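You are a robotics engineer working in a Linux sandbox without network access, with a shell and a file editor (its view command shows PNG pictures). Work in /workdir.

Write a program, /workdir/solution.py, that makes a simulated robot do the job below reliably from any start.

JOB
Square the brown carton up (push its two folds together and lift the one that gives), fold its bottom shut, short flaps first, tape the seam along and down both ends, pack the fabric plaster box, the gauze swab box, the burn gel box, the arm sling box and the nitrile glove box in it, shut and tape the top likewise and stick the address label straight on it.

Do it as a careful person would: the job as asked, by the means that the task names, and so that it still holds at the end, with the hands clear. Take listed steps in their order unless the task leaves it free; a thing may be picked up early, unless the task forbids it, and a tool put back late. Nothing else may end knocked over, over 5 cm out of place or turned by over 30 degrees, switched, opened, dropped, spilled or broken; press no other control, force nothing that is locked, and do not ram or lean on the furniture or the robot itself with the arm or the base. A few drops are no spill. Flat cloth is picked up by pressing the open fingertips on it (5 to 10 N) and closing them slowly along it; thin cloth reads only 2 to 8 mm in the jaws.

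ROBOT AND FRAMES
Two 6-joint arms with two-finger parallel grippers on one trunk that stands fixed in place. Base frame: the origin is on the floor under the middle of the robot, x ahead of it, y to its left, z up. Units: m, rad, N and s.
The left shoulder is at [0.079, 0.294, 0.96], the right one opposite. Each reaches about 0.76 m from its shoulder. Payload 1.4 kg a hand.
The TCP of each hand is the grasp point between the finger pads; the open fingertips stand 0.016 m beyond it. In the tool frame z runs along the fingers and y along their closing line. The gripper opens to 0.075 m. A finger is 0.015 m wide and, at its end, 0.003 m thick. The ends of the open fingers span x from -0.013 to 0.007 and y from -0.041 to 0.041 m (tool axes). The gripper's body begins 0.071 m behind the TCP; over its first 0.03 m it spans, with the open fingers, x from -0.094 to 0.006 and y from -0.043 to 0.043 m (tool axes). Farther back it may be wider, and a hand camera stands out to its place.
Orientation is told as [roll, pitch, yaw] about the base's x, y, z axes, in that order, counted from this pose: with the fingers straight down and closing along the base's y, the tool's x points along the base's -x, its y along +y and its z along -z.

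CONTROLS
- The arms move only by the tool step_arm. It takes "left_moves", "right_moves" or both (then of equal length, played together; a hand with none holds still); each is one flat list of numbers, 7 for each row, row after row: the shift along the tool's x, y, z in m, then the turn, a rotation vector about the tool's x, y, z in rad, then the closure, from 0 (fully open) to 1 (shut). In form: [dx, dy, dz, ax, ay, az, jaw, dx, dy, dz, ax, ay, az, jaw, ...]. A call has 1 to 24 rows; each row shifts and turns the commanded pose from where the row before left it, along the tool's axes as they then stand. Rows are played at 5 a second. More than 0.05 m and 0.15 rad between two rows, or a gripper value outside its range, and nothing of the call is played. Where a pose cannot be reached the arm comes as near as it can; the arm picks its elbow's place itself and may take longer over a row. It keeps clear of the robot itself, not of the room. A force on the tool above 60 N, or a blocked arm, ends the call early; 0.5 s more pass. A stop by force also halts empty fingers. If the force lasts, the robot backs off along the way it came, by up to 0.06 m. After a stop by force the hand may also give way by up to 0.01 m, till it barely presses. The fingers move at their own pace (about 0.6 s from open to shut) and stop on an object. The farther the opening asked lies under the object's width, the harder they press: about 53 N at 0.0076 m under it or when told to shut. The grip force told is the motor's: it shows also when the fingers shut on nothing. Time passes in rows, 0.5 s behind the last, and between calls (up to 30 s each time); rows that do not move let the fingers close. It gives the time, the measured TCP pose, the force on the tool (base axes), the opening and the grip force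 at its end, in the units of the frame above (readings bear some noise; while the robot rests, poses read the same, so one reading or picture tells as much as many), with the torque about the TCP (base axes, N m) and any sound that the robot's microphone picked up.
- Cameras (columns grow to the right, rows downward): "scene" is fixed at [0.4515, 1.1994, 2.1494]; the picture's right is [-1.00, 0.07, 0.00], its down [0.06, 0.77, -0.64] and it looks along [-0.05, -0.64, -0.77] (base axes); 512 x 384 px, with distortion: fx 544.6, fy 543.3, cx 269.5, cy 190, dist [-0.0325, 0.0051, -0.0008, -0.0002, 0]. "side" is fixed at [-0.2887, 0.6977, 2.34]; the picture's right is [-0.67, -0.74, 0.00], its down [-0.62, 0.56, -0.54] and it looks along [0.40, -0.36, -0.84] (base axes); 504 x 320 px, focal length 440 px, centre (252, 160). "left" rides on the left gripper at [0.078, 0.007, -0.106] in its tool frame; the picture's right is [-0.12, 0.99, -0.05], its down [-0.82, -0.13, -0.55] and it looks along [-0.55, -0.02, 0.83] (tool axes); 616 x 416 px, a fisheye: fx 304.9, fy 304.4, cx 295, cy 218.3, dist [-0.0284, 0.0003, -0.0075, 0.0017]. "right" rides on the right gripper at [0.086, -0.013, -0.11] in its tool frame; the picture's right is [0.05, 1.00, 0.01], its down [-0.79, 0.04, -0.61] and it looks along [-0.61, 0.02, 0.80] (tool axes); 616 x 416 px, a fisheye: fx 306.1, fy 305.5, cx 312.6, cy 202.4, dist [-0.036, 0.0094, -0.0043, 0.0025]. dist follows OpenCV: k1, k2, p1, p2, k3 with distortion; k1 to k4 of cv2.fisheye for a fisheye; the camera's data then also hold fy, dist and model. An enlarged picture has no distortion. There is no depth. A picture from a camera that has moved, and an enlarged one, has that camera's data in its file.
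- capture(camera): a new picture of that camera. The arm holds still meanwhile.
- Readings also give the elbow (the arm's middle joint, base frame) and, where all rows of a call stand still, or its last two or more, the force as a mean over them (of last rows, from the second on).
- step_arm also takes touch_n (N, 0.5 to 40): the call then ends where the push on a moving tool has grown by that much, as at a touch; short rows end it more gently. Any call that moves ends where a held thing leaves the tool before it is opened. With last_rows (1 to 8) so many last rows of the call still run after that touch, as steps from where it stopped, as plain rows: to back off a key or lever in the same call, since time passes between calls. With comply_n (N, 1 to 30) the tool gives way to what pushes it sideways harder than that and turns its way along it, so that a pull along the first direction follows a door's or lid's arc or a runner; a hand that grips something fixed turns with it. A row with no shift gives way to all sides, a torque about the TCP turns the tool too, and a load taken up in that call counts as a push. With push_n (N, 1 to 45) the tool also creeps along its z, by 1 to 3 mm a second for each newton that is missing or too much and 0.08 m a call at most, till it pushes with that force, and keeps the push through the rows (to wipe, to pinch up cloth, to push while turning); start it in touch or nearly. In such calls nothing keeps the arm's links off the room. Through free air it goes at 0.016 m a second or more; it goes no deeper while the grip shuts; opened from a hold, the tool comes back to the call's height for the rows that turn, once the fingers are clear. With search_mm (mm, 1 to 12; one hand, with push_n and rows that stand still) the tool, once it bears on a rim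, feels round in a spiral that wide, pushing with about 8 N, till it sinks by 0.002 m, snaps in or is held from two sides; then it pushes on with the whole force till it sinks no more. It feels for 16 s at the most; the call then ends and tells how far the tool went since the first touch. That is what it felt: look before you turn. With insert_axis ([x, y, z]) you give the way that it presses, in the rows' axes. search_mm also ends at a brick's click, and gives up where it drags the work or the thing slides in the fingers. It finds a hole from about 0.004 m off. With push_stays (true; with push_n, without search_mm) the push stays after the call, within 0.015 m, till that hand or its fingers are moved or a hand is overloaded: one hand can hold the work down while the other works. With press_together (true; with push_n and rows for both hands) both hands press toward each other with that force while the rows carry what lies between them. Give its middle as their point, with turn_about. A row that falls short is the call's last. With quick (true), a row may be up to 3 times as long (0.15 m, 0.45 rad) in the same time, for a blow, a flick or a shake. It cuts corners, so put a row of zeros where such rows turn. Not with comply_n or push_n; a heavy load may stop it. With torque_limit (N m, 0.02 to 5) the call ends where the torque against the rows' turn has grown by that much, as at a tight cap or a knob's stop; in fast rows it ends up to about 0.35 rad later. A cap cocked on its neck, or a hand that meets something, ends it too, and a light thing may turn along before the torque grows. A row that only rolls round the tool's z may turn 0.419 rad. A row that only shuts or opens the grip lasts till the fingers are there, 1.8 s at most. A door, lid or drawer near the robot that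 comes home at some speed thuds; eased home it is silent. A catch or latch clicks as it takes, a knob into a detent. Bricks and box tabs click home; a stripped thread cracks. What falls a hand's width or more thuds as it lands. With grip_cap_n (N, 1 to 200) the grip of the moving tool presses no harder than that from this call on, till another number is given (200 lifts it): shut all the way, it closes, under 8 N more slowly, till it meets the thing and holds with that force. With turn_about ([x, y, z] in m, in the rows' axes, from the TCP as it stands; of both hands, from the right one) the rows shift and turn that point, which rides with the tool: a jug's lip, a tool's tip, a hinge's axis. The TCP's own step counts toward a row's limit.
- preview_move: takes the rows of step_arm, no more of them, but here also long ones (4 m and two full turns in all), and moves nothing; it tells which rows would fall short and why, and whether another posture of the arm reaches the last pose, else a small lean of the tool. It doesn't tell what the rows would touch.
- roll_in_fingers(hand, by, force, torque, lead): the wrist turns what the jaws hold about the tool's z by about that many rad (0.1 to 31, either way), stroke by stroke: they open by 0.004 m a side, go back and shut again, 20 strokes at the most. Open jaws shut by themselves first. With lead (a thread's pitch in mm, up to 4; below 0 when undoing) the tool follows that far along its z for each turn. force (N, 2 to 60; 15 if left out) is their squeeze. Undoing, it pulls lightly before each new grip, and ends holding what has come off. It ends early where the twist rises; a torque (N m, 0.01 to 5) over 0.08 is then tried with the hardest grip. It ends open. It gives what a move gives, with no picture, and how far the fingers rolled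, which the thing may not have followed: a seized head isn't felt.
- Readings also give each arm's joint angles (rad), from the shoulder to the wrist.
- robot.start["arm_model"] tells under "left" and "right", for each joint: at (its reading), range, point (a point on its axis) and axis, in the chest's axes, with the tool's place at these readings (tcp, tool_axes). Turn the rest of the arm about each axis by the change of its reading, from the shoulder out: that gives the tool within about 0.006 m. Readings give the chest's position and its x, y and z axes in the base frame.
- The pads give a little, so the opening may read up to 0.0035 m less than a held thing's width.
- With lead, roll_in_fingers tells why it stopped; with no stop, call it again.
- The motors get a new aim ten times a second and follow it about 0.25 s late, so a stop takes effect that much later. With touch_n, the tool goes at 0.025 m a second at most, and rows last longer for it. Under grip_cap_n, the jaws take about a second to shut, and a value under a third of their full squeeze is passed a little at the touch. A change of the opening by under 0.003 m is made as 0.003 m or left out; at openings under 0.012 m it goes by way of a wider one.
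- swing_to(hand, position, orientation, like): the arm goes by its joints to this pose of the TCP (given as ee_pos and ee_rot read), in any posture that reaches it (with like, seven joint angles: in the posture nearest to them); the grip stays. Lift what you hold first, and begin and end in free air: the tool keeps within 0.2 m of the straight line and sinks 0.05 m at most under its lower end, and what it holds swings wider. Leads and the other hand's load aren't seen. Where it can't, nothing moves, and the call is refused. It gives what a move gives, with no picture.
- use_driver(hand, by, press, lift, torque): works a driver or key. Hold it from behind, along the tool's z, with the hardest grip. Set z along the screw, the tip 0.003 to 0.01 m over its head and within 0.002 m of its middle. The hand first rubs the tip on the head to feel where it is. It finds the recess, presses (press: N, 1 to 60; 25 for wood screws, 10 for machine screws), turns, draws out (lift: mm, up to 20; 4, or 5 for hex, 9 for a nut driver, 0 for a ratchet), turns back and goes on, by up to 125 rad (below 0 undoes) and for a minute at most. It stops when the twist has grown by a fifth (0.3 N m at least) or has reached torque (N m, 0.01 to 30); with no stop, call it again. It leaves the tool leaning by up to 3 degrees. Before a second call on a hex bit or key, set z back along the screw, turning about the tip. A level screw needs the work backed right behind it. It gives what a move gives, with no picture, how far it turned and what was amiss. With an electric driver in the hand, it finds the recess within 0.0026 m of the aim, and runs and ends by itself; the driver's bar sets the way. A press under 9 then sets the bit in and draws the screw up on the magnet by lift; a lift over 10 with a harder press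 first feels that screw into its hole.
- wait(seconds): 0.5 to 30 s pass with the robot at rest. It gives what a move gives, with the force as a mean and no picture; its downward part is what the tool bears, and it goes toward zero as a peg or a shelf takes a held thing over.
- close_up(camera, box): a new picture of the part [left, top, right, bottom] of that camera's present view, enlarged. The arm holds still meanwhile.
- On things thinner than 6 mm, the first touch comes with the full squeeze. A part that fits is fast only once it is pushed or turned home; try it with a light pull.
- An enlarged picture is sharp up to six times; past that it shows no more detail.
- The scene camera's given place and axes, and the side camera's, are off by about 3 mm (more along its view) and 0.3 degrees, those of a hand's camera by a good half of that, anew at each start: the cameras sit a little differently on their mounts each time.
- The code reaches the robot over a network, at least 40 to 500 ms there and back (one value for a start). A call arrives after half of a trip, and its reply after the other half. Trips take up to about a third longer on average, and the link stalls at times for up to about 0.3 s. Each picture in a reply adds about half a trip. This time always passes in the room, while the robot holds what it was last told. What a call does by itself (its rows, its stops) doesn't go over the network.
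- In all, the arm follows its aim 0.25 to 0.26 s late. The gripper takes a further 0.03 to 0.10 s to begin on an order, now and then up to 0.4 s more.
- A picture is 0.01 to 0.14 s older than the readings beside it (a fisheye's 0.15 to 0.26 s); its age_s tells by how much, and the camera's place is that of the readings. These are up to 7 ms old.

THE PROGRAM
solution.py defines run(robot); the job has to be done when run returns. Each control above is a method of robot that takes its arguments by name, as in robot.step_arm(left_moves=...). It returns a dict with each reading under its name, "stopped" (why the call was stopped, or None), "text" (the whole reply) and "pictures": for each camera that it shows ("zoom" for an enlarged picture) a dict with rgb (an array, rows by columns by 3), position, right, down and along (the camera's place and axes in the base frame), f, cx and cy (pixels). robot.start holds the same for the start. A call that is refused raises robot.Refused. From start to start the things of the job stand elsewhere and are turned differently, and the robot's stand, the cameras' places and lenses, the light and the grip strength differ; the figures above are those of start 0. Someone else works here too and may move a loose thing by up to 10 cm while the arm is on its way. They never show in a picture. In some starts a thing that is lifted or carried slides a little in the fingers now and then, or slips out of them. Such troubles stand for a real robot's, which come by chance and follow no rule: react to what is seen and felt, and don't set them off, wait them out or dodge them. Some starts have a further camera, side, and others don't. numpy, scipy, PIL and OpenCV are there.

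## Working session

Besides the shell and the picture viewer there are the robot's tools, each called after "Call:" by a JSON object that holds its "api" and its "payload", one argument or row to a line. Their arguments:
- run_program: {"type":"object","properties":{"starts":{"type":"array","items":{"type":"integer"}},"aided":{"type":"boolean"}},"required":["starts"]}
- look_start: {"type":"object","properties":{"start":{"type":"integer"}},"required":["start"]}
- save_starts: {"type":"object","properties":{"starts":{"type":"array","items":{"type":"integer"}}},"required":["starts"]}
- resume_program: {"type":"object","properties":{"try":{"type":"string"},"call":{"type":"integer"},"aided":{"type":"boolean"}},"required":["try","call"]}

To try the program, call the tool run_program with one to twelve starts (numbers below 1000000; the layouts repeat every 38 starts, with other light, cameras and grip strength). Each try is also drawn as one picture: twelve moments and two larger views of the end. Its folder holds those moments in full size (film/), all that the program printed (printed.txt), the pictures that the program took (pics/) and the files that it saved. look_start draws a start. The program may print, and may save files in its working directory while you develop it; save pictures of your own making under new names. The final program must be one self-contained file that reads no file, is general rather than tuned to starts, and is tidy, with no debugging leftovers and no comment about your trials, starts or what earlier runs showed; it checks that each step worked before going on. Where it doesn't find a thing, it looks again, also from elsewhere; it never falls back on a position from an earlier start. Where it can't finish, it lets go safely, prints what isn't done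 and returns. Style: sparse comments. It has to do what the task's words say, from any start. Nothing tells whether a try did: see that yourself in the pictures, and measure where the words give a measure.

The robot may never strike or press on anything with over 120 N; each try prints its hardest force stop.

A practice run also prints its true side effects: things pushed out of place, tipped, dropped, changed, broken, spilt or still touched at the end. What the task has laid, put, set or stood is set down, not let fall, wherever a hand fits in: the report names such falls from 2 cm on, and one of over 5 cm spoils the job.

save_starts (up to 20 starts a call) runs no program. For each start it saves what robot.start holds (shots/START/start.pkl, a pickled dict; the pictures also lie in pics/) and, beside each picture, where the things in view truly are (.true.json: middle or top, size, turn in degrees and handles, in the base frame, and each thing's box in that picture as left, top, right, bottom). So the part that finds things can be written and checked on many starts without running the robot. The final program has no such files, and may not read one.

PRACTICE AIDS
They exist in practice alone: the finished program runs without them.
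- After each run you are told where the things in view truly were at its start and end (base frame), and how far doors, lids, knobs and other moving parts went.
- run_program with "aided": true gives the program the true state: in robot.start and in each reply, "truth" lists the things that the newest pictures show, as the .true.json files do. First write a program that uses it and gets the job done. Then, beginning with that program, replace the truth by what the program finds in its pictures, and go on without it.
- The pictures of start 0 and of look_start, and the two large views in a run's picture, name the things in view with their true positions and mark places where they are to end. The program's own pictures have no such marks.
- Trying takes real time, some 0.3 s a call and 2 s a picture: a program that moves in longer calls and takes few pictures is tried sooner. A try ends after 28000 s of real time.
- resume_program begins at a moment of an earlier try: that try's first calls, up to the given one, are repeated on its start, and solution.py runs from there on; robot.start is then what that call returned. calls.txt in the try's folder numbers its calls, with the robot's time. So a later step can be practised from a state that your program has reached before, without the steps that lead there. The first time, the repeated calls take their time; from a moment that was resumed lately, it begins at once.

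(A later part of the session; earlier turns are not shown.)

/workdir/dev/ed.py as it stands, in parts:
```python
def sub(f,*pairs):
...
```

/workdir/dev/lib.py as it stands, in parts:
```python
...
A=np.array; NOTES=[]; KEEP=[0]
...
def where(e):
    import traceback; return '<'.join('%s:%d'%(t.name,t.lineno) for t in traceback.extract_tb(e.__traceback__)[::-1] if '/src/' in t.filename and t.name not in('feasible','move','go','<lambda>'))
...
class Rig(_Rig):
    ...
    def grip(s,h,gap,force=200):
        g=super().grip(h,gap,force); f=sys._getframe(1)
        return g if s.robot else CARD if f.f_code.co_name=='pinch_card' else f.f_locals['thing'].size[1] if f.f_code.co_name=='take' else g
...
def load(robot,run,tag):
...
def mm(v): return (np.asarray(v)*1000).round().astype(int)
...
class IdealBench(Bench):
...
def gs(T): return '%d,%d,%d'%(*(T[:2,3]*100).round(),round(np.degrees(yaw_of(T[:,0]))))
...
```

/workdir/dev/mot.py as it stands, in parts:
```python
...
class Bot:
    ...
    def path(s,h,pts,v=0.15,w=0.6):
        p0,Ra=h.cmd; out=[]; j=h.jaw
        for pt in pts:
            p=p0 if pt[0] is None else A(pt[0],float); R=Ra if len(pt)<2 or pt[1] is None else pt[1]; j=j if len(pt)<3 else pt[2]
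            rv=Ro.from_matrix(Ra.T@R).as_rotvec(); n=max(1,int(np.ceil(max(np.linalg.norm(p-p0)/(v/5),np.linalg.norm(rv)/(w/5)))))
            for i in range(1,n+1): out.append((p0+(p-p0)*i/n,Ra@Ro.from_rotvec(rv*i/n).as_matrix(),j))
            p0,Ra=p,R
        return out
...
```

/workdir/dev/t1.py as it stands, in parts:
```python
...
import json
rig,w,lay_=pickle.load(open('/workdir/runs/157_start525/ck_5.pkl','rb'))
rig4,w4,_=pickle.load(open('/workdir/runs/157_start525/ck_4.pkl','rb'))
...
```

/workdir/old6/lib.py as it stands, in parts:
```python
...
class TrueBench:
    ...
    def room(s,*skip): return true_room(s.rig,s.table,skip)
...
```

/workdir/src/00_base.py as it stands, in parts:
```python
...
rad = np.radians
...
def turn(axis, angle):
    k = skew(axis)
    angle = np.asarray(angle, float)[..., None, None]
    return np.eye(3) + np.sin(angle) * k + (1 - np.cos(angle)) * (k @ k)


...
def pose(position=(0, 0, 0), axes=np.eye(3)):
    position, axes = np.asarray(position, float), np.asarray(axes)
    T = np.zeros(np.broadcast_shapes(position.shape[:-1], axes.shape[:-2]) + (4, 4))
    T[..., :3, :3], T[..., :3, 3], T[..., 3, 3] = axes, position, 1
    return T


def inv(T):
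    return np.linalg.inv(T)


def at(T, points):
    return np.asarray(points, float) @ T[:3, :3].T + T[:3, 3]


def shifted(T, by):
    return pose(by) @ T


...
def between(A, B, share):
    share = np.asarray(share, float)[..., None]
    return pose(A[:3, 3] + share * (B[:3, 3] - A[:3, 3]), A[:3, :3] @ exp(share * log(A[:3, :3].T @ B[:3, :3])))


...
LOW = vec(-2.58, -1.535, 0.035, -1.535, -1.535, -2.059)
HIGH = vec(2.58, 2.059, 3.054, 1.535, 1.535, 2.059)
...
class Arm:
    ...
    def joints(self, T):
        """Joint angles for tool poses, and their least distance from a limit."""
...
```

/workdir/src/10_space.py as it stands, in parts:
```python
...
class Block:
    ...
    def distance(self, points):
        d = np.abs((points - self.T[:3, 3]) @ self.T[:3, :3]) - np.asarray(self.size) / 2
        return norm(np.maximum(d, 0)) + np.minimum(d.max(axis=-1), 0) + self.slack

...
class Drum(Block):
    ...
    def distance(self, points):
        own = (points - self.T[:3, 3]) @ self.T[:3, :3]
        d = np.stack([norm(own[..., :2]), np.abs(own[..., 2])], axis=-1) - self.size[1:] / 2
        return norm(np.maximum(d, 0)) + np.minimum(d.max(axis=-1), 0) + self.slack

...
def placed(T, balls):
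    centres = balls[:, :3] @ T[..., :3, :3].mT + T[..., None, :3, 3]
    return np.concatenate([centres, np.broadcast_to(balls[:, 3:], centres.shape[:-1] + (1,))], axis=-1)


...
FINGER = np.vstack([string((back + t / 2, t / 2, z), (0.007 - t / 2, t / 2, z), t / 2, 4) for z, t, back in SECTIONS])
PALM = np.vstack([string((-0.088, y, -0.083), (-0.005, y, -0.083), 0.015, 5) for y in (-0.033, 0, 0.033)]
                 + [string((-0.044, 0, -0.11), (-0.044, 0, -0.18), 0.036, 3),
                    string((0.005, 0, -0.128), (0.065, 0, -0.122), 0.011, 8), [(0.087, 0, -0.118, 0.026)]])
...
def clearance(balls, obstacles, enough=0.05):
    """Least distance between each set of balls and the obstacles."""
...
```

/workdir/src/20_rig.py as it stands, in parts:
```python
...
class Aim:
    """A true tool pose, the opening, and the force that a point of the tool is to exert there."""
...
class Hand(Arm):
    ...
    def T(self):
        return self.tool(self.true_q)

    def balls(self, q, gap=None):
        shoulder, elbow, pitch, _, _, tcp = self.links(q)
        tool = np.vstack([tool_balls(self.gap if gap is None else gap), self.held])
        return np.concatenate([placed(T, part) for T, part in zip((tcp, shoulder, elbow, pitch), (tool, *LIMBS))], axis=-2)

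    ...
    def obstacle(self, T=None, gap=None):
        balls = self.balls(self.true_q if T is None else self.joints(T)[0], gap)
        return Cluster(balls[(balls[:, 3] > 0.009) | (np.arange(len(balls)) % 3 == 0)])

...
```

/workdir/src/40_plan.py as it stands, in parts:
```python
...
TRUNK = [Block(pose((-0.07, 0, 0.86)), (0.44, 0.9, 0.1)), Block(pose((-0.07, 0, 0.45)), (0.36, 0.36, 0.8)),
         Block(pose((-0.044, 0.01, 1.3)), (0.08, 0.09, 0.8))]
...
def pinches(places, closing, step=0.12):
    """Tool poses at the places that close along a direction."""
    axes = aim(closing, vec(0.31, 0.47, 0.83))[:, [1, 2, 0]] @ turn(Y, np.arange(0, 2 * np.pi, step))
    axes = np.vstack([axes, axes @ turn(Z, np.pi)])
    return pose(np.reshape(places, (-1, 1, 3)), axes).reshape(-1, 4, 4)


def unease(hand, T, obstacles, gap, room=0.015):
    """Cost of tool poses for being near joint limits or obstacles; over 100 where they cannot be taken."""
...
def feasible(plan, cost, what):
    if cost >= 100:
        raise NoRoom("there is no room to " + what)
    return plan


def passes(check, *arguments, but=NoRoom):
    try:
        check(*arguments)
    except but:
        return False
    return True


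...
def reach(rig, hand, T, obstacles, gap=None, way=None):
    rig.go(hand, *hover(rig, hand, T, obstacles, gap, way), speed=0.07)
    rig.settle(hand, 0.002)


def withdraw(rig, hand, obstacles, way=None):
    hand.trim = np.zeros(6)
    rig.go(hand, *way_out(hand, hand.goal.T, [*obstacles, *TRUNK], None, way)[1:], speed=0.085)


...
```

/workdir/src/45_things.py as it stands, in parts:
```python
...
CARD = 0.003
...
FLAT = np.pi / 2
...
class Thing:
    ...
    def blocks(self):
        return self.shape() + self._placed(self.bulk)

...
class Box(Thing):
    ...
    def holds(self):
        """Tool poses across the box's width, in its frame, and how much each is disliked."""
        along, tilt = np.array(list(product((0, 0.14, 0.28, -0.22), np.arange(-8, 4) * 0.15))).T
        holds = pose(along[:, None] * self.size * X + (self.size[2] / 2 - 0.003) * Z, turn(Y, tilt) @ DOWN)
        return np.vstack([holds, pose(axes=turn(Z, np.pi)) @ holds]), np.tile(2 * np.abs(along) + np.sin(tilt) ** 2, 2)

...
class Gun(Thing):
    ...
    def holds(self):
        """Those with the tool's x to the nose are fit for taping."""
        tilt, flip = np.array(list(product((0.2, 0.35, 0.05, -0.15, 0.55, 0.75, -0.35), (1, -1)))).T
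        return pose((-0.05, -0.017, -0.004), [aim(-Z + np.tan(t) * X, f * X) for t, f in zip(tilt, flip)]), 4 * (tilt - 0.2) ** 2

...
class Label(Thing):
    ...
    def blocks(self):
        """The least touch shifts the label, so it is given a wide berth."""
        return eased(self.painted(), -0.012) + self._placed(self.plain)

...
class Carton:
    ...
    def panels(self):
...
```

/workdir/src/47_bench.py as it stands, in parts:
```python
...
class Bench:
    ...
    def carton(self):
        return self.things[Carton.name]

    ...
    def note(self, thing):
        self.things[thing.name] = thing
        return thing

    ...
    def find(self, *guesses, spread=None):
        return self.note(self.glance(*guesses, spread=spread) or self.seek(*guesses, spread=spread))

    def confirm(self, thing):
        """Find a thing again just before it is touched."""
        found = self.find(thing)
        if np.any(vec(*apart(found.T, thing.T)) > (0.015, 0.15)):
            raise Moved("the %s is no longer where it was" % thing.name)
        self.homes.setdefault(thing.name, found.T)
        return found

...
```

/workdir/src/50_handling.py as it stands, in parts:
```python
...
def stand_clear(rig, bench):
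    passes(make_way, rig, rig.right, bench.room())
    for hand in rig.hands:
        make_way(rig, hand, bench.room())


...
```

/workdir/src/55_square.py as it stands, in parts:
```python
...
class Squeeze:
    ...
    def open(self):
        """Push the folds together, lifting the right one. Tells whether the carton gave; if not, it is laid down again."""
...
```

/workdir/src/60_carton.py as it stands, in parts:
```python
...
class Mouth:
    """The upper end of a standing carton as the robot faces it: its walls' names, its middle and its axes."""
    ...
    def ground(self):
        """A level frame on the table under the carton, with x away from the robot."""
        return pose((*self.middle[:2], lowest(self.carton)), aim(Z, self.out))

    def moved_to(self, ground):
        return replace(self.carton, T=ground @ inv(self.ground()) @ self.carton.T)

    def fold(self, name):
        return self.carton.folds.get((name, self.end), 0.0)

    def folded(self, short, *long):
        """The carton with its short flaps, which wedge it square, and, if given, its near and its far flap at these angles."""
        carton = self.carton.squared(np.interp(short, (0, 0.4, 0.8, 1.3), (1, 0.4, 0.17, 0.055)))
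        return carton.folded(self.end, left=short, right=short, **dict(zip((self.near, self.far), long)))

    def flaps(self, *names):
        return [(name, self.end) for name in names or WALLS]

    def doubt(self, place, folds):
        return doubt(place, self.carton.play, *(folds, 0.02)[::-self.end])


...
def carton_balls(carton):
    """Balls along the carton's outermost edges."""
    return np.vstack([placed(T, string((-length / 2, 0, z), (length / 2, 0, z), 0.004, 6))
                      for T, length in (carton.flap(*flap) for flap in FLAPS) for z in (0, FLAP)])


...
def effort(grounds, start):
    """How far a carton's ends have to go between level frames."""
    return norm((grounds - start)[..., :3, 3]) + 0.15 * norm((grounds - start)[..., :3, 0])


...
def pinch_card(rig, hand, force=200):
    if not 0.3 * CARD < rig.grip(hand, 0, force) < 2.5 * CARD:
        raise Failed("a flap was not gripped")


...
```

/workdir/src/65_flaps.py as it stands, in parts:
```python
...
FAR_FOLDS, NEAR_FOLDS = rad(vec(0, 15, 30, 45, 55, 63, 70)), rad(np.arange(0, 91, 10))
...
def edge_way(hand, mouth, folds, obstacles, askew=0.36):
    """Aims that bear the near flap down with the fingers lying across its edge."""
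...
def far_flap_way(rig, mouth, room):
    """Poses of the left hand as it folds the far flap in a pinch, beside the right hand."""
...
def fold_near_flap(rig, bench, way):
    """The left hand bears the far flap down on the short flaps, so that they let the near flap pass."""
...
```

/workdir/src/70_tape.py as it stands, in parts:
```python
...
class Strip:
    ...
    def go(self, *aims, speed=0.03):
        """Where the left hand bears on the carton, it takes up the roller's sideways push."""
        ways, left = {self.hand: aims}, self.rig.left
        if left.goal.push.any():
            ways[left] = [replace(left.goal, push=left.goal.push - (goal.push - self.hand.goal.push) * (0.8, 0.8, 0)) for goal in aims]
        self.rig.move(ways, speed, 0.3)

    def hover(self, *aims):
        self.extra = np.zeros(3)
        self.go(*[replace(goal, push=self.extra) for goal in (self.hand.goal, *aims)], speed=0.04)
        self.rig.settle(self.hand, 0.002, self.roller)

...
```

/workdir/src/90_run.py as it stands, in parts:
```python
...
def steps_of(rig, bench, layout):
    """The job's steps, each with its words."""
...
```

```bash
cd /workdir; for x in "157_start507 811 813" "157_start507 862 864" "157_start507 914 920" "157_start521 904 906" "157_start516 788 790" "157_start525 1060 1062"; do dev/tru $x | sed -E 's/\]\[[^]]*\]/]/g; s/[lrbf]b=[0-9]+ //g'; done; cat > dev/t2.py <<'E'
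from lib import *
import glob
for r in ['157_start507','157_start521','157_start516','157_start525','154_start464','154_start480']:
  for k in (6,16):
    rig,w,lay_=pickle.load(open(f'/workdir/runs/{r}/ck_{k}.pkl','rb'))
    m=Mouth(w.carton); way=far_flap_way(rig,m,w.room(Carton))
    m=Mouth(m.folded(FLAT,0,.8)); h=rig.right
    aims=edge_way(rig.right,m,NEAR_FOLDS,w.room(Carton)+[rig.left.obstacle(way[3],CARD)])
    q=h.joints(aims[0].T)[0]
    print(r,k,gs(m.ground()),q.round(2),'own',mm(h.clearance(q[None],[w.top],0)),'trunk',mm(clearance(h.balls(q[None],0),TRUNK,.05)))
print(LOW,HIGH)
E
dev/py t2.py; grep -n "OWN_ARM" src/10_space.py
```

```text
811 fold_near_flap:148 sh=89 ft=55 lt=88 rt=87 mid [431 -19 841] yaw 39 tilt 0 |r[-9 -63 76] F[-2.7 8.5 -3.8] |l[81 29 25] F[-0.5 -0.2 4.7]
812 fold_near_flap:148 sh=89 ft=55 lt=88 rt=87 mid [431 -19 841] yaw 39 tilt 0 |r[-10 -51 76] F[-2.2 4.4 2.4] |l[80 29 25] F[0.1 0.2 5.1]
813 fold_near_flap:148 sh=89 ft=55 lt=88 rt=87 mid [431 -19 841] yaw 39 tilt 0 |r[-8 -35 75] F[-2.7 8.1 4.1] |l[80 29 25] F[0.3 0.1 5.4]
862 fold_near_flap:148 sh=89 ft=55 lt=87 rt=86 mid [429 -21 841] yaw 39 tilt 0 |r[-6 -63 77] F[-3.6 14.3 -6.4] |l[81 31 24] F[-1.5 0.3 4.1]
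863 fold_near_flap:148 sh=89 ft=55 lt=87 rt=86 mid [429 -21 841] yaw 39 tilt 0 |r[-7 -50 76] F[-3.2 9.9 -0.3] |l[81 30 25] F[0.2 -0.2 4.9]
864 fold_near_flap:148 sh=89 ft=55 lt=87 rt=86 mid [429 -21 841] yaw 39 tilt 0 |r[-4 -34 75] F[-3.1 11.2 2.6] |l[81 30 25] F[0.2 -0.3 5. ]
914 reach:181 sh=88 bt=4 ft=44 lt=87 rt=85 mid [429 -21 841] yaw 39 tilt 0 |r[-14 -63 87] F[-5.2 18.6 -10.5]
915 reach:182 sh=88 bt=4 ft=44 lt=87 rt=85 mid [429 -21 841] yaw 39 tilt 0 |r[-6 -65 85] F[-4.7 17.1 -9.2]
916 fold_near_flap:146 sh=88 bt=4 ft=55 lt=88 rt=86 mid [428 -21 841] yaw 39 tilt 0 |l[79 29 25] F[-2.4 0.8 5.2]
917 fold_near_flap:148 sh=88 bt=4 ft=55 lt=88 rt=86 mid [428 -21 841] yaw 39 tilt 0 |r[-7 -64 78] F[-4.2 16.8 -7.7] |l[79 29 24] F[-2.2 0.8 4.1]
918 fold_near_flap:148 sh=88 bt=13 ft=55 lt=88 rt=86 mid [428 -21 841] yaw 39 tilt 0 |r[-8 -51 78] F[-3.6 10.9 -0.4] |l[79 29 24] F[-3.2 1.9 4. ]
919 fold_near_flap:148 sh=88 bt=25 ft=55 lt=88 rt=86 mid [428 -21 841] yaw 39 tilt 0 |r[-9 -35 74] F[-4.7 14.6 1.3] |l[79 29 24] F[-3.4 2.1 4. ]
920 fold_near_flap:148 sh=88 bt=34 ft=55 lt=88 rt=86 mid [428 -21 841] yaw 39 tilt 0 |r[-8 -24 68] F[-4.5 13.3 1.1] |l[79 29 24] F[-3.6 1.5 4.1]
904 fold_near_flap:148 sh=87 ft=55 lt=88 rt=85 mid [430 -96 837] yaw 36 tilt 0 |r[2 -63 80] F[0.7 10. -2.4] |l[88 27 30] F[1.8 -1.4 5.7]
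905 fold_near_flap:148 sh=87 bt=6 ft=55 lt=88 rt=85 mid [432 -93 837] yaw 37 tilt 0 |r[4 -53 80] F[0.9 8.9 1.1] |l[88 27 30] F[3.1 -1.2 6.5]
906 fold_near_flap:148 sh=87 bt=14 ft=55 lt=88 rt=86 mid [433 -92 837] yaw 37 tilt 0 |r[5 -41 79] F[1.4 8.6 4.9] |l[87 26 30] F[4.4 -1.5 6.8]
788 fold_near_flap:148 sh=88 ft=55 lt=88 rt=86 mid [413 -52 842] yaw 37 tilt 0 |r[-2 -62 80] F[0.5 -3.9 1.5] |l[86 29 28] F[1.5 -1.7 4. ]
789 fold_near_flap:148 sh=88 bt=8 ft=55 lt=88 rt=86 mid [413 -52 842] yaw 37 tilt 0 |r[-1 -48 80] F[0.2 -0.8 4.7] |l[86 28 29] F[3.5 -2.1 4.9]
790 fold_near_flap:148 sh=88 bt=18 ft=55 lt=88 rt=86 mid [413 -52 842] yaw 37 tilt 0 |r[1 -35 78] F[0.3 0.9 7.2] |l[86 28 28] F[3.6 -2.2 4.8]
1060 fold_near_flap:148 sh=88 ft=54 lt=88 rt=86 mid [406 -7 854] yaw 30 tilt 0 |r[-8 -64 76] F[0.2 -2.2 0.5] |l[82 31 28] F[2.1 -1.3 5.1]
1061 fold_near_flap:148 sh=88 bt=8 ft=54 lt=88 rt=86 mid [407 -7 854] yaw 30 tilt 0 |r[-7 -50 77] F[0. -3.8 5.3] |l[82 31 27] F[3.8 -1. 6.2]
1062 fold_near_flap:148 sh=88 bt=14 ft=54 lt=88 rt=86 mid [409 -4 854] yaw 31 tilt 0 |r[-7 -41 75] F[0.1 -7.5 9.6] |l[81 31 28] F[5.2 -0.9 6.5]
157_start507 6 44,-6,38 [ 0.6  -0.29  2.59 -0.48  0.15 -0.14] own [50] trunk [50]
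157_start507 16 43,-2,40 [ 0.75  0.05  2.7  -0.92  0.29 -0.1 ] own [50] trunk [50]
157_start521 6 39,-5,43 [ 0.65 -0.64  2.76 -0.29 -0.02  0.04] own [50] trunk [50]
157_start521 16 42,-9,37 [ 0.13 -0.11  2.83 -0.81 -0.74  0.35] own [50] trunk [50]
157_start516 6 39,-20,21 [ 0.44 -1.11  2.84  0.1   0.21 -0.04] own [25] trunk [26]
157_start516 16 41,-5,37 [ 0.8  -0.22  2.91 -0.85  0.34 -0.09] own [50] trunk [50]
157_start525 6 45,2,31 [ 0.9  -0.13  2.39 -0.41  0.44 -0.06] own [50] trunk [50]
157_start525 16 41,-1,29 [ 0.94 -0.12  2.74 -0.77  0.48 -0.05] own [50] trunk [50]
154_start464 6 51,-1,34 [ 0.68 -0.03  2.33 -0.47  0.23 -0.12] own [50] trunk [50]
154_start464 16 50,-4,40 [ 0.56  0.07  2.61 -0.86  0.11 -0.15] own [50] trunk [50]
154_start480 6 51,1,27 [ 0.74  0.06  2.26 -0.48  0.28 -0.11] own [50] trunk [50]
154_start480 16 49,-6,34 [ 0.57  0.08  2.63 -0.89  0.12 -0.15] own [50] trunk [50]
[-2.58  -1.535  0.035 -1.535 -1.535 -2.059] [2.58  2.059 3.054 1.535 1.535 2.059]
88:OWN_ARM = Cluster(string((0, 0, 0), (0, 0, UPPER), 0.05, 7))
```

```bash
cd /workdir; cat dev/ed.py | head -30; cat > /tmp/e1.py <<'E'
import sys; sys.path.insert(0,'/workdir/dev')
from ed import sub
sub('60','''def slide(rig, bench, liking''','''def pinch_flap(rig, bench, hand, hold, gap):
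    hover(rig, hand, hold, bench.room(), gap)
    bench.confirm(bench.carton)
    reach(rig, hand, hold, bench.room(), gap)
    pinch_card(rig, hand)


def towing_way(rig, mouth, ground, room):
    """A hand and poses that draw the standing carton toward a level frame by a long flap, as far as there is room."""
    moves, plans = between(mouth.ground(), ground, np.linspace(0, 1, 7)) @ inv(mouth.ground()), []
    blocked = clearance(placed(moves, carton_balls(mouth.carton)), room[1:]) < 0.004
    for hand, name in product(rig.hands, (mouth.near, mouth.far)):
        flap = mouth.carton.flap(name, mouth.end)[0]
        ways = moves[:, None] @ pinches(at(flap, [(x, 0, 0.058) for x in (-0.06, 0, 0.06)]), flap[:3, 1])
        costs = unease(hand, ways, room, 0.05) + 100 * blocked[:, None]
        costs[0] = unease(hand, ways[0], room + mouth.carton.blocks(*mouth.flaps(name)), 0.05)
        free = np.logical_and.accumulate(costs < 100)
        totals = np.where(free, costs, 10).sum(axis=0)
        plans.append((totals.min(), hand, ways[free[:, totals.argmin()], totals.argmin()]))
    _, hand, way = min(plans, key=lambda plan: plan[0])
    return feasible((hand, way), 100 * (len(way) < 3), "move the carton")


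def tow(rig, bench, ground):
    mouth = Mouth(bench.carton)
    hand, way = towing_way(rig, mouth, ground, bench.room(Carton) + TRUNK)
    pinch_flap(rig, bench, hand, way[0], 0.05)
    rig.go(hand, *shifted(way, 0.004 * Z), way[-1], speed=0.06, spin=0.3)
    rig.grip(hand, 0.05)
    bench.note(replace(mouth.carton, T=way[-1] @ inv(way[0]) @ mouth.carton.T))
    withdraw(rig, hand, bench.room())
    stand_clear(rig, bench)
    bench.find(bench.carton, mouth.carton, spread=mouth.doubt(0.012, 0.1))


def slide(rig, bench, liking''',
'''        else:
            slide(rig, bench, lambda grounds: 200 * effort(grounds, ground), (), partial(check_flaps, rig, room=bench.room(Carton)))
''','''        elif not passes(slide, rig, bench, lambda grounds: 200 * effort(grounds, ground), (), check):
            tow(rig, bench, ground)
''',
'''        axis = bench.carton.T[:3, 2] * end
''','''        axis, check = bench.carton.T[:3, 2] * end, partial(check_flaps, rig, room=bench.room(Carton))
''',
'passes(check_flaps, rig, Mouth(bench.carton), bench.room(Carton))','passes(check, Mouth(bench.carton))')
sub('65','''    hover(rig, left, way[0], bench.room(), 0.05)
    bench.confirm(mouth.carton)
    reach(rig, left, way[0], bench.room(), 0.05)
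    pinch_card(rig, left)
''','''    pinch_flap(rig, bench, left, way[0], 0.05)
''','''    hold = feasible(holds[costs.argmin()], costs.min(), "take hold of the far flap")
    hover(rig, left, hold, bench.room(), 0.03)
    bench.confirm(mouth.carton)
    reach(rig, left, hold, bench.room(), 0.03)
    pinch_card(rig, left)
''','''    pinch_flap(rig, bench, left, feasible(holds[costs.argmin()], costs.min(), "take hold of the far flap"), 0.03)
''','def fold_near_flap(rig, bench, way):','def fold_near_flap(rig, bench, way, vigour):',
'''    aims += aims[-1:]
''','''    aims = [replace(goal, push=goal.push * np.interp(fold, (0.5, 1), (vigour, 1))) for goal, fold in zip(aims, NEAR_FOLDS)] + aims[-1:]
''','Aim(T, 0, -4 * Z - goal.push','Aim(T, 0, -4 * vigour * Z - goal.push',
'''    for _ in range(3):
        if Mouth(bench.carton).fold(mouth.near) < 0.62:
            fold_near_flap(rig, bench, way[3:])''','''    for vigour in (1, 1.5, 2):
        if Mouth(bench.carton).fold(mouth.near) < 0.62:
            fold_near_flap(rig, bench, way[3:], vigour)''')
E
python3 /tmp/e1.py; cat > dev/t3.py <<'E'
from lib import *
rig0,w0,lay0=pickle.load(open('/workdir/runs/157_start525/ck_5.pkl','rb'))
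for x,y,a in ((.343,.07,73),(.30,-.1,60),(.5,.15,-30),(.36,.2,80),(.55,-.15,10)):
    w=IdealBench(31); rig=w.rig
    for k in ('things','zones','table','top','walls','area','homes'): setattr(w,k,getattr(w0,k))
    w.things=dict(w.things); lay0.rig,lay0.bench=rig,w
    w.note(Mouth(w.carton).moved_to(pose((x,y,w.table),turn(Z,rad(a)))))
    t=time.time()
    try:
        h,way=towing_way(rig,Mouth(w.carton),lay0.folding[-1],w.room(Carton)+TRUNK); print(gs(Mouth(w.carton).ground()),h.name,len(way),way[0][:3,2],time.time()-t)
        tow(rig,w,lay0.folding[-1]); print(gs(Mouth(w.carton).ground()),NOTES); NOTES.clear()
    except Failed as e: print('FAIL',e,where(e))
for words,step in steps_of(rig,w,lay0)[5:8]:
    try: step(); print(words)
    except Failed as e: print('FAIL',words,e,where(e)); break
E
dev/py t3.py; grep -n "close_up\|capture\|wait" runs/156_start525/calls.txt | tail -42 | awk '{printf "%s ", $1" "$4}'
```

```text
def sub(f,*pairs):
    import glob
    f=f if '/' in f else glob.glob('/workdir/src/'+f+'*')[0]; s=open(f).read()
    for a,b in zip(pairs[::2],pairs[1::2]):
        if '...' in a and s.count(a)==0:
            p,q=a.split('.....'); assert s.count(p)==1,(f,p,s.count(p)); i=s.index(p); j=s.index(q,i+len(p))+len(q); s=s[:i]+b+s[j:]
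        else:
            assert s.count(a)==1,(f,a,s.count(a)); s=s.replace(a,b)
    open(f,'w').write(s)
34,7,73 left 7 [ 0.653 -0.187 -0.734] 0.08548498153686523
46,3,35 []
30,-10,60 left 7 [ 0.642 -0.352 -0.682] 0.1037595272064209
46,3,35 []
50,15,-30 right 6 [ 0.425  0.717 -0.552] 0.08461880683898926
47,5,24 []
36,20,80 left 7 [ 0.616 -0.095 -0.782] 0.0697169303894043
46,3,35 []
55,-15,10 left 7 [ 0.136 -0.704 -0.697] 0.06083559989929199
46,3,35 []
fold the bottom's short flaps
fold the bottom's long flaps
tape the bottom
343:343 close_up 344:344 close_up 345:345 close_up 346:346 close_up 347:347 capture 348:348 capture 349:349 close_up 350:350 close_up 351:351 close_up 352:352 close_up 363:363 close_up 364:364 close_up 365:365 close_up 366:366 close_up 367:367 capture 368:368 capture 369:369 capture 370:370 capture 376:376 close_up 377:377 close_up 378:378 close_up 379:379 close_up 380:380 capture 381:381 capture 382:382 capture 383:383 capture 388:388 close_up 389:389 close_up 390:390 close_up 391:391 close_up 392:392 capture 393:393 capture 394:394 capture 395:395 capture 400:400 close_up 401:401 close_up 402:402 close_up 403:403 close_up 404:404 capture 405:405 capture 406:406 capture 407:407 capture 
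```

```bash
cd /workdir; dev/sol '**(dict(resume=("157_start525",5),upto=7,review=True) if here()==525 else dict(resume=("157_start507",16),upto=17))'; cat solution.py; grep "== 16" runs/157_start507/log.txt
```

```text
import ok
import os,sys
for k in ("OMP_NUM_THREADS","OPENBLAS_NUM_THREADS"): os.environ[k]="1"
sys.path.insert(0,"/workdir/dev")
from main import *
def run(robot): main(robot,**(dict(resume=("157_start525",5),upto=7,review=True) if here()==525 else dict(resume=("157_start507",16),upto=17)))
== 16 fold the top's long flaps call 788 t=1273 real 1433 cpu 152
```

Call:
{"api": "resume_program", "payload": {
  "try": "156_start525",
  "call": 407,
  "aided": true
}}

```text
start 525: the program ran to its end; ended at 1219 s after 306 calls; force stops 0; side effects: none; picture: runs/158_start525/film.png
truly, at the start (base frame, m): brown carton middle [0.48, 0.177, 0.752], turned -83.0 degrees; fabric plaster box middle [0.592, -0.289, 0.762], turned -1.0 degrees; brown carton inside top [0.436, 0.171, 0.828], turned -83.0 degrees; gauze swab box middle [0.469, 0.503, 0.768], turned -131.0 degrees; burn gel box middle [0.501, 0.318, 0.764], turned 4.0 degrees; arm sling box middle [0.37, 0.416, 0.764], turned -10.0 degrees; nitrile glove box middle [0.579, -0.37, 0.765], turned 35.0 degrees; address label middle [0.576, 0.435, 0.825], turned -83.0 degrees; brown carton back bottom flap middle [0.411, 0.017, 0.761], turned to 0.0 degrees (shut 90.0, open 0.0); brown carton front bottom flap middle [0.392, 0.166, 0.752], turned to 0.0 degrees (shut 90.0, open 0.0); brown carton back wall middle [0.499, 0.028, 0.761], turned to 178.0 degrees (shut 90.0, open 0.0); brown carton left bottom flap middle [0.392, 0.201, 0.758], turned to 0.0 degrees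 (shut 90.0, open 0.0); brown carton left wall middle [0.476, 0.212, 0.758], turned to 2.0 degrees (shut 90.0, open 0.0); brown carton back top flap middle [0.587, 0.039, 0.761], turned to 0.0 degrees (shut 90.0, open 0.0); red tape gun middle [0.544, -0.176, 0.779], turned 26.0 degrees; brown carton front top flap middle [0.569, 0.188, 0.752], turned to 0.0 degrees (shut 90.0, open 0.0)
truly, at the end (base frame, m): brown carton middle [0.516, 0.106, 0.876], turned 155.0 degrees; fabric plaster box middle [0.592, -0.289, 0.762], turned -1.0 degrees; brown carton inside top [0.483, 0.036, 0.921], turned 155.0 degrees; gauze swab box middle [0.469, 0.503, 0.768], turned -131.0 degrees; burn gel box middle [0.324, 0.498, 0.764], turned 30.0 degrees; arm sling box middle [0.37, 0.416, 0.764], turned -10.0 degrees; nitrile glove box middle [0.579, -0.37, 0.765], turned 35.0 degrees; address label middle [0.576, 0.435, 0.825], turned -83.0 degrees; red tape gun middle [0.422, -0.352, 0.779], turned -75.0 degrees
truly, parts that move: brown carton back bottom flap turns from 90 (shut) to 0 (open) degrees: 0 at the start, -8.6 to 88.6 on the way, 51.2 at the end; brown carton front bottom flap turns from 90 (shut) to 0 (open) degrees: 0 at the start, -2.9 to 69.8 on the way, 38.5 at the end; brown carton back wall turns from 90 (shut) to 0 (open) degrees: 178 at the start, 45 to 178 on the way, 92.6 at the end; brown carton left bottom flap turns from 90 (shut) to 0 (open) degrees: 0 at the start, 0 to 143.3 on the way, 88.4 at the end; brown carton left wall turns from 90 (shut) to 0 (open) degrees: 2 at the start, 2 to 135 on the way, 87.4 at the end; brown carton back top flap turns from 90 (shut) to 0 (open) degrees: 0 at the start, -0.2 to 0.1 on the way, 0 at the end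; brown carton front top flap turns from 90 (shut) to 0 (open) degrees: 0 at the start, -0.1 to 3 on the way, -0.1 at the end; brown carton left top flap turns from 90 (shut) to 0 (open) degrees: 0 at the start, 0 to 0 on the way, 0 at the end
trouble: a short flap does not stay folded
  435 fold_short_flaps:84<persist:29
DONE 567 calls 587 s 205 MB
```

Call:
{"api": "resume_program", "payload": {
  "try": "157_start507",
  "call": 788,
  "aided": true
}}

```text
start 507: the program ran to its end; ended at 1925 s after 407 calls; force stops 0; side effects: none; picture: runs/159_start507/film.png
truly, at the start (base frame, m): brown carton middle [0.464, 0.102, 0.738], turned -91.0 degrees; fabric plaster box middle [0.491, 0.312, 0.749], turned -113.0 degrees; brown carton inside top [0.419, 0.103, 0.815], turned -91.0 degrees; gauze swab box middle [0.365, 0.32, 0.755], turned 80.0 degrees; burn gel box middle [0.414, -0.386, 0.751], turned -45.0 degrees; arm sling box middle [0.364, 0.411, 0.751], turned -92.0 degrees; nitrile glove box middle [0.51, -0.446, 0.752], turned 2.0 degrees; address label middle [0.61, 0.323, 0.812], turned -110.0 degrees; red tape gun middle [0.479, -0.25, 0.766], turned 11.0 degrees; brown carton right bottom flap middle [0.374, -0.081, 0.741], turned to -0.0 degrees (shut 90.0, open 0.0); brown carton left bottom flap middle [0.38, 0.139, 0.745], turned to 0.0 degrees (shut 90.0, open 0.0)
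truly, at the end (base frame, m): brown carton middle [0.529, 0.01, 0.789], turned -39.0 degrees; gauze swab box middle [0.491, -0.097, 0.787], turned 136.0 degrees; arm sling box middle [0.548, -0.05, 0.758], turned -37.0 degrees; nitrile glove box middle [0.507, -0.024, 0.788], turned 146.0 degrees; address label middle [0.61, 0.323, 0.812], turned -110.0 degrees; red tape gun middle [0.351, -0.399, 0.766], turned 63.0 degrees
truly, parts that move: brown carton right bottom flap turns from 90 (shut) to 0 (open) degrees: -0 at the start, -0 to 137.2 on the way, 89.7 at the end; brown carton left bottom flap turns from 90 (shut) to 0 (open) degrees: 0 at the start, 0 to 149.2 on the way, 89.7 at the end; brown carton back bottom flap turns from 90 (shut) to 0 (open) degrees: 0 at the start, -13.4 to 90.3 on the way, 89.9 at the end; brown carton left wall turns from 90 (shut) to 0 (open) degrees: 2 at the start, 2 to 135 on the way, 88.3 at the end; brown carton front bottom flap turns from 90 (shut) to 0 (open) degrees: 0 at the start, 0 to 90.3 on the way, 90 at the end; brown carton left top flap turns from 90 (shut) to 0 (open) degrees: 0 at the start, 0 to 145.5 on the way, 88 at the end; brown carton front top flap turns from 90 (shut) to 0 (open) degrees: 0 at the start, -0.3 to 56.4 on the way, 31.4 at the end; brown carton back wall turns from 90 (shut) to 0 (open) degrees: 178 at the start, 45 to 178 on the way, 91.7 at the end
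trouble: the near flap does not stay folded
  882 fold_long_flaps:177<persist:29
trouble: the near flap does not stay folded
  990 fold_long_flaps:177<persist:29
trouble: the near flap does not stay folded
  1096 fold_long_flaps:177<persist:29
DONE 1195 calls 1167 s 184 MB
```

```bash
cd /workdir; grep -v " SQ " runs/158_start525/log.txt | cut -c1-170 | grep -v "confirm" | head -60; echo; grep "fold_near_flap" runs/159_start507/true.txt | grep "|r" | awk '{n=$1; if (n!=p+1) c=0; c++; p=n; if (c==1||c==3||c==5) print}' | sed -E 's/fold_near_flap:[0-9]+ //; s/ tilt [0-9]+//; s/\]\[[^]]*\]/]/g; s/[lrbf]b=[0-9]+ //g' | grep "|l" | tail -24
```

```text
265 MISS carton review:209 scsi 16/5 d 22,6,0/-4 sh=99 fb=4 ft=-3 lt=2 ERR 116,-43,1/-48 sh77 fb=-1 rb=21
271 SEE carton seek:171<find:177 scsi 48/51 d 0,0,0/0 sh=77 fb=-2 lb=5 rb=3 ERR -5,-3,2/0 sh77 rb=21
273 GAUGE review:211 fb=-2(-1) rb=23(21) bb=0(-1?) lb=5(0?)
layout 46,3,35 48,3,65 48,-5,40 48,-5,55 42,-35,-75
== 5 fold the bottom's short flaps call 277 t=667 real 22 cpu 10
292 SEE carton tow:236<stand:264 scsi 46/51 d 0,-1,0/0 sh=77 lb=7 rb=21
325 MISS carton press_short_flaps:71<fold_short_flaps:81 scsi 18/61 d -11,0,0/4 sh=87 bb=6 lb=77 rb=75
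331 SEE carton seek:171<find:177 scsi 48/82 d 0,-1,0/0 sh=76 lb=78 rb=81
333 GAUGE fold_short_flaps:82 lb=5(4?) rb=21(19)
356 SEE carton clasp:119<slide:250 scsi 48/51 d -5,4,1/2 sh=76 lb=6 rb=20
393 MISS carton press_short_flaps:71<fold_short_flaps:81 scsi 26/72 d -7,8,0/-3 sh=85 lb=73 rb=79 ERR 19,-40,2/0 sh85 rb=36
399 SEE carton seek:171<find:177 scsi 49/75 d 0,0,0/0 sh=85 lb=43 rb=37 ERR -5,-1,2/0 sh85 
401 GAUGE fold_short_flaps:82 lb=7(4?) rb=37(36)
433 SEE carton press_short_flaps:71<fold_short_flaps:81 scsi 50/47 d -3,3,0/-2 sh=87 lb=63 rb=61 ERR -4,1,2/0 sh87 rb=36
435 GAUGE fold_short_flaps:82 lb=63(62?) rb=33(36)
435 TROUBLE a short flap does not stay folded fold_short_flaps:84<persist:29
443 SEE carton review:209 scsi 51/46 d 0,-1,0/0 sh=87 lb=63 rb=37 bt=-2 ERR -4,0,2/0 sh87 
445 GAUGE review:211 fb=-1(-1?) rb=37(36) bb=0(-1?) lb=63(62?)
480 SEE carton press_short_flaps:71<fold_short_flaps:81 scsi 48/82 d 5,5,0/1 sh=87 lb=79 rb=61 bt=-2 ERR -5,0,2/0 sh87 
482 GAUGE fold_short_flaps:82 lb=63(62?) rb=61(63)
513 SEE carton press_short_flaps:71<fold_short_flaps:81 scsi 52/79 d 1,-2,0/-3 sh=87 lb=86 rb=79 bt=-2 ERR -4,1,1/0 sh87 
515 GAUGE fold_short_flaps:82 lb=86(86?) rb=79(81)
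== 6 fold the bottom's long flaps call 515 t=1129 real 450 cpu 90
532 SEE carton fold_long_flaps:172 scsi 50/80 d -2,-1,0/0 sh=87 fb=44 lb=89 rb=90 ERR -5,1,1/0 sh87 rb=83
555 SEE carton fold_near_flap:154 scsi 56/81 d -6,-5,0/-1 sh=87 bb=51 fb=44 lb=88 rb=90 ERR -5,0,1/0 sh87 
557 GAUGE fold_near_flap:155 bb=51(51)
565 SEE carton draw_along:192<fold_long_flaps:178 scsi 55/66 d 0,3,0/0 sh=87 bb=51 fb=38 lb=88 rb=81
567 GAUGE draw_along:193 bb=51(51?) fb=38(38?)
== 7 tape the bottom call 567 t=1218 real 587 cpu 95

921 sh=88 ft=55 lt=88 rt=86 mid [429 -20 841] yaw 39 |r[-5 -63 77] F[-3.6 13.9 -5.9] |l[81 29 25] F[-3.5 1.7 3.3]
923 sh=88 ft=55 lt=88 rt=86 mid [430 -19 841] yaw 40 |r[-4 -36 75] F[-3.1 11.3 3.3] |l[81 29 25] F[-0.9 1. 4.7]
925 sh=88 bt=10 ft=50 lt=88 rt=86 mid [429 -19 841] yaw 40 |r[-4 -8 73] F[-2.5 12.5 3.1] |l[81 34 30] F[-4.1 2. 2.7]
946 sh=88 bt=4 ft=53 lt=88 rt=86 mid [428 -20 842] yaw 40 |r[-7 -63 77] F[-3.7 13.9 -5.9] |l[81 29 27] F[-3.1 1.2 4.9]
948 sh=88 bt=4 ft=52 lt=88 rt=86 mid [429 -20 841] yaw 40 |r[-6 -34 76] F[-3.7 11.6 6.5] |l[81 30 28] F[1. 0.3 7.3]
950 sh=88 bt=16 ft=50 lt=88 rt=86 mid [429 -20 841] yaw 40 |r[-5 -7 71] F[-3.4 14.4 4.4] |l[81 33 30] F[-2.3 1. 5.4]
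971 sh=88 bt=4 ft=53 lt=88 rt=86 mid [427 -20 841] yaw 40 |r[-8 -61 77] F[-3.4 12.3 -5.7] |l[80 29 28] F[-3.1 1. 6.9]
973 sh=88 bt=4 ft=53 lt=88 rt=86 mid [428 -20 841] yaw 40 |r[-7 -35 73] F[-3.3 7.8 11.3] |l[80 29 27] F[0.6 1. 9.4]
975 sh=88 bt=16 ft=50 lt=88 rt=86 mid [428 -20 841] yaw 40 |r[-5 -4 72] F[-3.6 15.1 6.2] |l[81 33 30] F[-2.8 1.2 7.3]
1027 sh=88 bt=5 ft=52 lt=88 rt=86 mid [425 -18 843] yaw 40 |r[-8 -63 77] F[-3.5 13.4 -4.9] |l[81 31 25] F[-3. 1.2 3.2]
1029 sh=88 bt=5 ft=52 lt=88 rt=86 mid [427 -17 841] yaw 41 |r[-8 -37 76] F[-3.2 7.1 5. ] |l[80 31 26] F[-0.4 1.3 4.4]
1031 sh=88 bt=15 ft=50 lt=88 rt=85 mid [427 -17 841] yaw 41 |r[-6 -9 73] F[-3. 10.8 4.4] |l[80 35 29] F[-2.6 1.6 3.9]
1052 sh=88 ft=54 lt=88 rt=86 mid [425 -18 841] yaw 40 |r[-2 -60 76] F[0.2 -5.6 2.6] |l[80 31 25] F[-1.1 0.5 6.2]
1054 sh=88 ft=55 lt=88 rt=86 mid [425 -18 841] yaw 40 |r[-5 -33 75] F[-0.4 -8.5 15.7] |l[79 29 25] F[0.3 0.8 7.4]
1056 sh=88 bt=10 ft=50 lt=88 rt=85 mid [425 -18 841] yaw 40 |r[-6 -6 71] F[-1.7 -2.6 12. ] |l[79 34 30] F[-4.7 1.8 4.7]
1077 sh=88 bt=3 ft=53 lt=88 rt=86 mid [424 -20 842] yaw 40 |r[-6 -62 77] F[-2.7 10. -3.8] |l[79 31 26] F[-3.1 1.1 7. ]
1079 sh=88 bt=2 ft=54 lt=88 rt=86 mid [425 -21 841] yaw 40 |r[-6 -35 73] F[-3.9 10.7 10.3] |l[79 29 25] F[-1.9 1.5 8.1]
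1081 sh=88 bt=13 ft=50 lt=88 rt=85 mid [425 -20 841] yaw 40 |r[-4 -4 72] F[-4.3 18.4 4.4] |l[79 33 29] F[-7.2 1.8 5.5]
1133 sh=88 bt=5 ft=52 lt=88 rt=85 mid [425 -21 842] yaw 40 |r[-9 -62 77] F[-4.1 15.8 -7.3] |l[81 30 26] F[-6.3 2.9 1.9]
1135 sh=88 bt=7 ft=52 lt=88 rt=85 mid [427 -19 841] yaw 42 |r[-10 -40 77] F[-4.3 10. 3.8] |l[81 30 27] F[-2.1 1.8 4.4]
1137 sh=88 bt=17 ft=50 lt=88 rt=86 mid [427 -19 841] yaw 42 |r[-6 -12 72] F[-3.2 9.5 5. ] |l[80 34 30] F[-3.9 1.8 4.2]
1158 sh=88 bt=18 ft=55 lt=88 rt=86 mid [427 -19 841] yaw 41 |r[-5 -62 74] F[0.4 -6.8 2.6] |l[80 29 25] F[-2. 1. 5.7]
1160 sh=88 bt=21 ft=55 lt=88 rt=86 mid [426 -19 841] yaw 41 |r[-1 -83 -7] F[-0.1 -9.3 7.4] |l[80 28 25] F[-0.2 1. 7.2]
1162 sh=88 bt=21 ft=51 lt=88 rt=86 mid [441 1 841] yaw 46 |r[0 -84 -10] F[1.6 -15.2 8.6] |l[80 32 29] F[-1.2 4.3 6.8]
```

```bash
cd /workdir; cat > dev/t2.py <<'E'
from lib import *
import glob
for r in sorted(glob.glob('/workdir/runs/15[247]_start*')):
  out=[]
  for k in (6,16):
    if not os.path.exists(f'{r}/ck_{k}.pkl'): continue
    rig,w,lay_=pickle.load(open(f'{r}/ck_{k}.pkl','rb'))
    m=Mouth(w.carton); h=rig.left
    try: way=far_flap_way(rig,m,w.room(Carton))
    except NoRoom: out.append('noroom'); continue
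    def cl(T,fs):
        B=h.balls(h.joints(T)[0],CARD); d=np.array([m.folded(FLAT,f,0).panels()[m.near,m.end].distance(B[:,:3])-B[:,3] for f in rad(A(fs))]); i,j=np.unravel_index(d.argmin(),d.shape); return '%d(f%d b%d)'%(d.min()*1e3,fs[i],j)
    R=np.c_[m.along,m.out,Z]
    out.append('n%d %s %s z%s x%s'%(len(way),cl(way[-1],[0,10,20,30]),cl(way[3],[0,10,20,30,40,50,60,70,80]),(way[3][:3,2]@R).round(1),(way[3][:3,0]@R).round(1)))
  print(r[-12:],' | '.join(out))
print(2*len(FINGER),len(PALM))
E
dev/py t2.py | sed -E 's/\[ +/[/g; s/ +/ /g'
```

```text
152_start389 
152_start401 
152_start415 
152_start418 
152_start428 
152_start434 
152_start437 
152_start447 
152_start454 
154_start415 n7 4(f30 b28) 13(f50 b60) z[-1. 0.2 -0.2] x[0.2 0.7 -0.7] | n6 8(f30 b64) 16(f50 b60) z[-1. 0.2 -0.2] x[0.3 0.7 -0.7]
154_start464 n7 5(f30 b28) 13(f50 b60) z[-1. 0.1 -0.1] x[0.2 0.7 -0.7] | n7 4(f30 b28) 15(f50 b60) z[-0.9 0.2 -0.2] x[0.3 0.7 -0.7]
154_start466 n7 7(f30 b28) 14(f50 b60) z[-1. 0.2 -0.2] x[0.2 0.7 -0.7] | n6 7(f30 b64) 15(f50 b60) z[-1. 0.2 -0.2] x[0.3 0.7 -0.7]
154_start471 n7 5(f30 b28) 14(f50 b60) z[-1. 0.2 -0.2] x[0.3 0.7 -0.7] | n5 4(f30 b64) 15(f50 b60) z[-0.9 0.2 -0.2] x[0.3 0.7 -0.7]
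154_start474 n7 1(f30 b28) 13(f50 b60) z[-0.9 0.2 -0.2] x[0.3 0.7 -0.7]
154_start480 n7 5(f30 b28) 14(f50 b60) z[-1. 0.2 -0.2] x[0.3 0.7 -0.7] | n6 1(f30 b64) 13(f50 b60) z[-0.9 0.2 -0.2] x[0.3 0.7 -0.7]
154_start482 n7 0(f30 b28) 13(f50 b60) z[-0.9 0.2 -0.2] x[0.3 0.7 -0.7] | n5 0(f30 b64) 13(f30 b64) z[-0.9 0.3 -0.3] x[0.4 0.7 -0.7]
154_start485 n6 4(f30 b64) 13(f50 b60) z[-1. 0.1 -0.1] x[0.2 0.7 -0.7] | n7 0(f30 b28) 13(f30 b64) z[-0.9 0.3 -0.3] x[0.4 0.7 -0.7]
154_start491 n7 3(f30 b28) 13(f50 b60) z[-1. 0.1 -0.1] x[0.2 0.7 -0.7] | n6 6(f30 b64) 15(f50 b60) z[-0.9 0.2 -0.2] x[0.3 0.7 -0.7]
157_start507 n7 8(f30 b28) 15(f50 b60) z[-1. 0.2 -0.2] x[0.3 0.7 -0.7] | n5 -7(f30 b64) 11(f30 b64) z[-0.9 0.3 -0.3] x[0.4 0.6 -0.6]
157_start516 n7 3(f30 b28) 13(f50 b60) z[-1. 0.1 -0.1] x[0.2 0.7 -0.7] | n5 -2(f30 b64) 12(f30 b64) z[-0.9 0.3 -0.3] x[0.4 0.6 -0.6]
157_start521 n7 0(f30 b28) 12(f50 b60) z[-1. 0.2 -0.2] x[0.2 0.7 -0.7] | n5 0(f30 b64) 13(f30 b64) z[-0.9 0.3 -0.3] x[0.4 0.6 -0.6]
157_start525 n7 5(f30 b28) 13(f50 b60) z[-1. 0.1 -0.1] x[0.2 0.7 -0.7] | n5 1(f30 b64) 14(f30 b64) z[-0.9 0.3 -0.3] x[0.4 0.6 -0.6]
72 27
```

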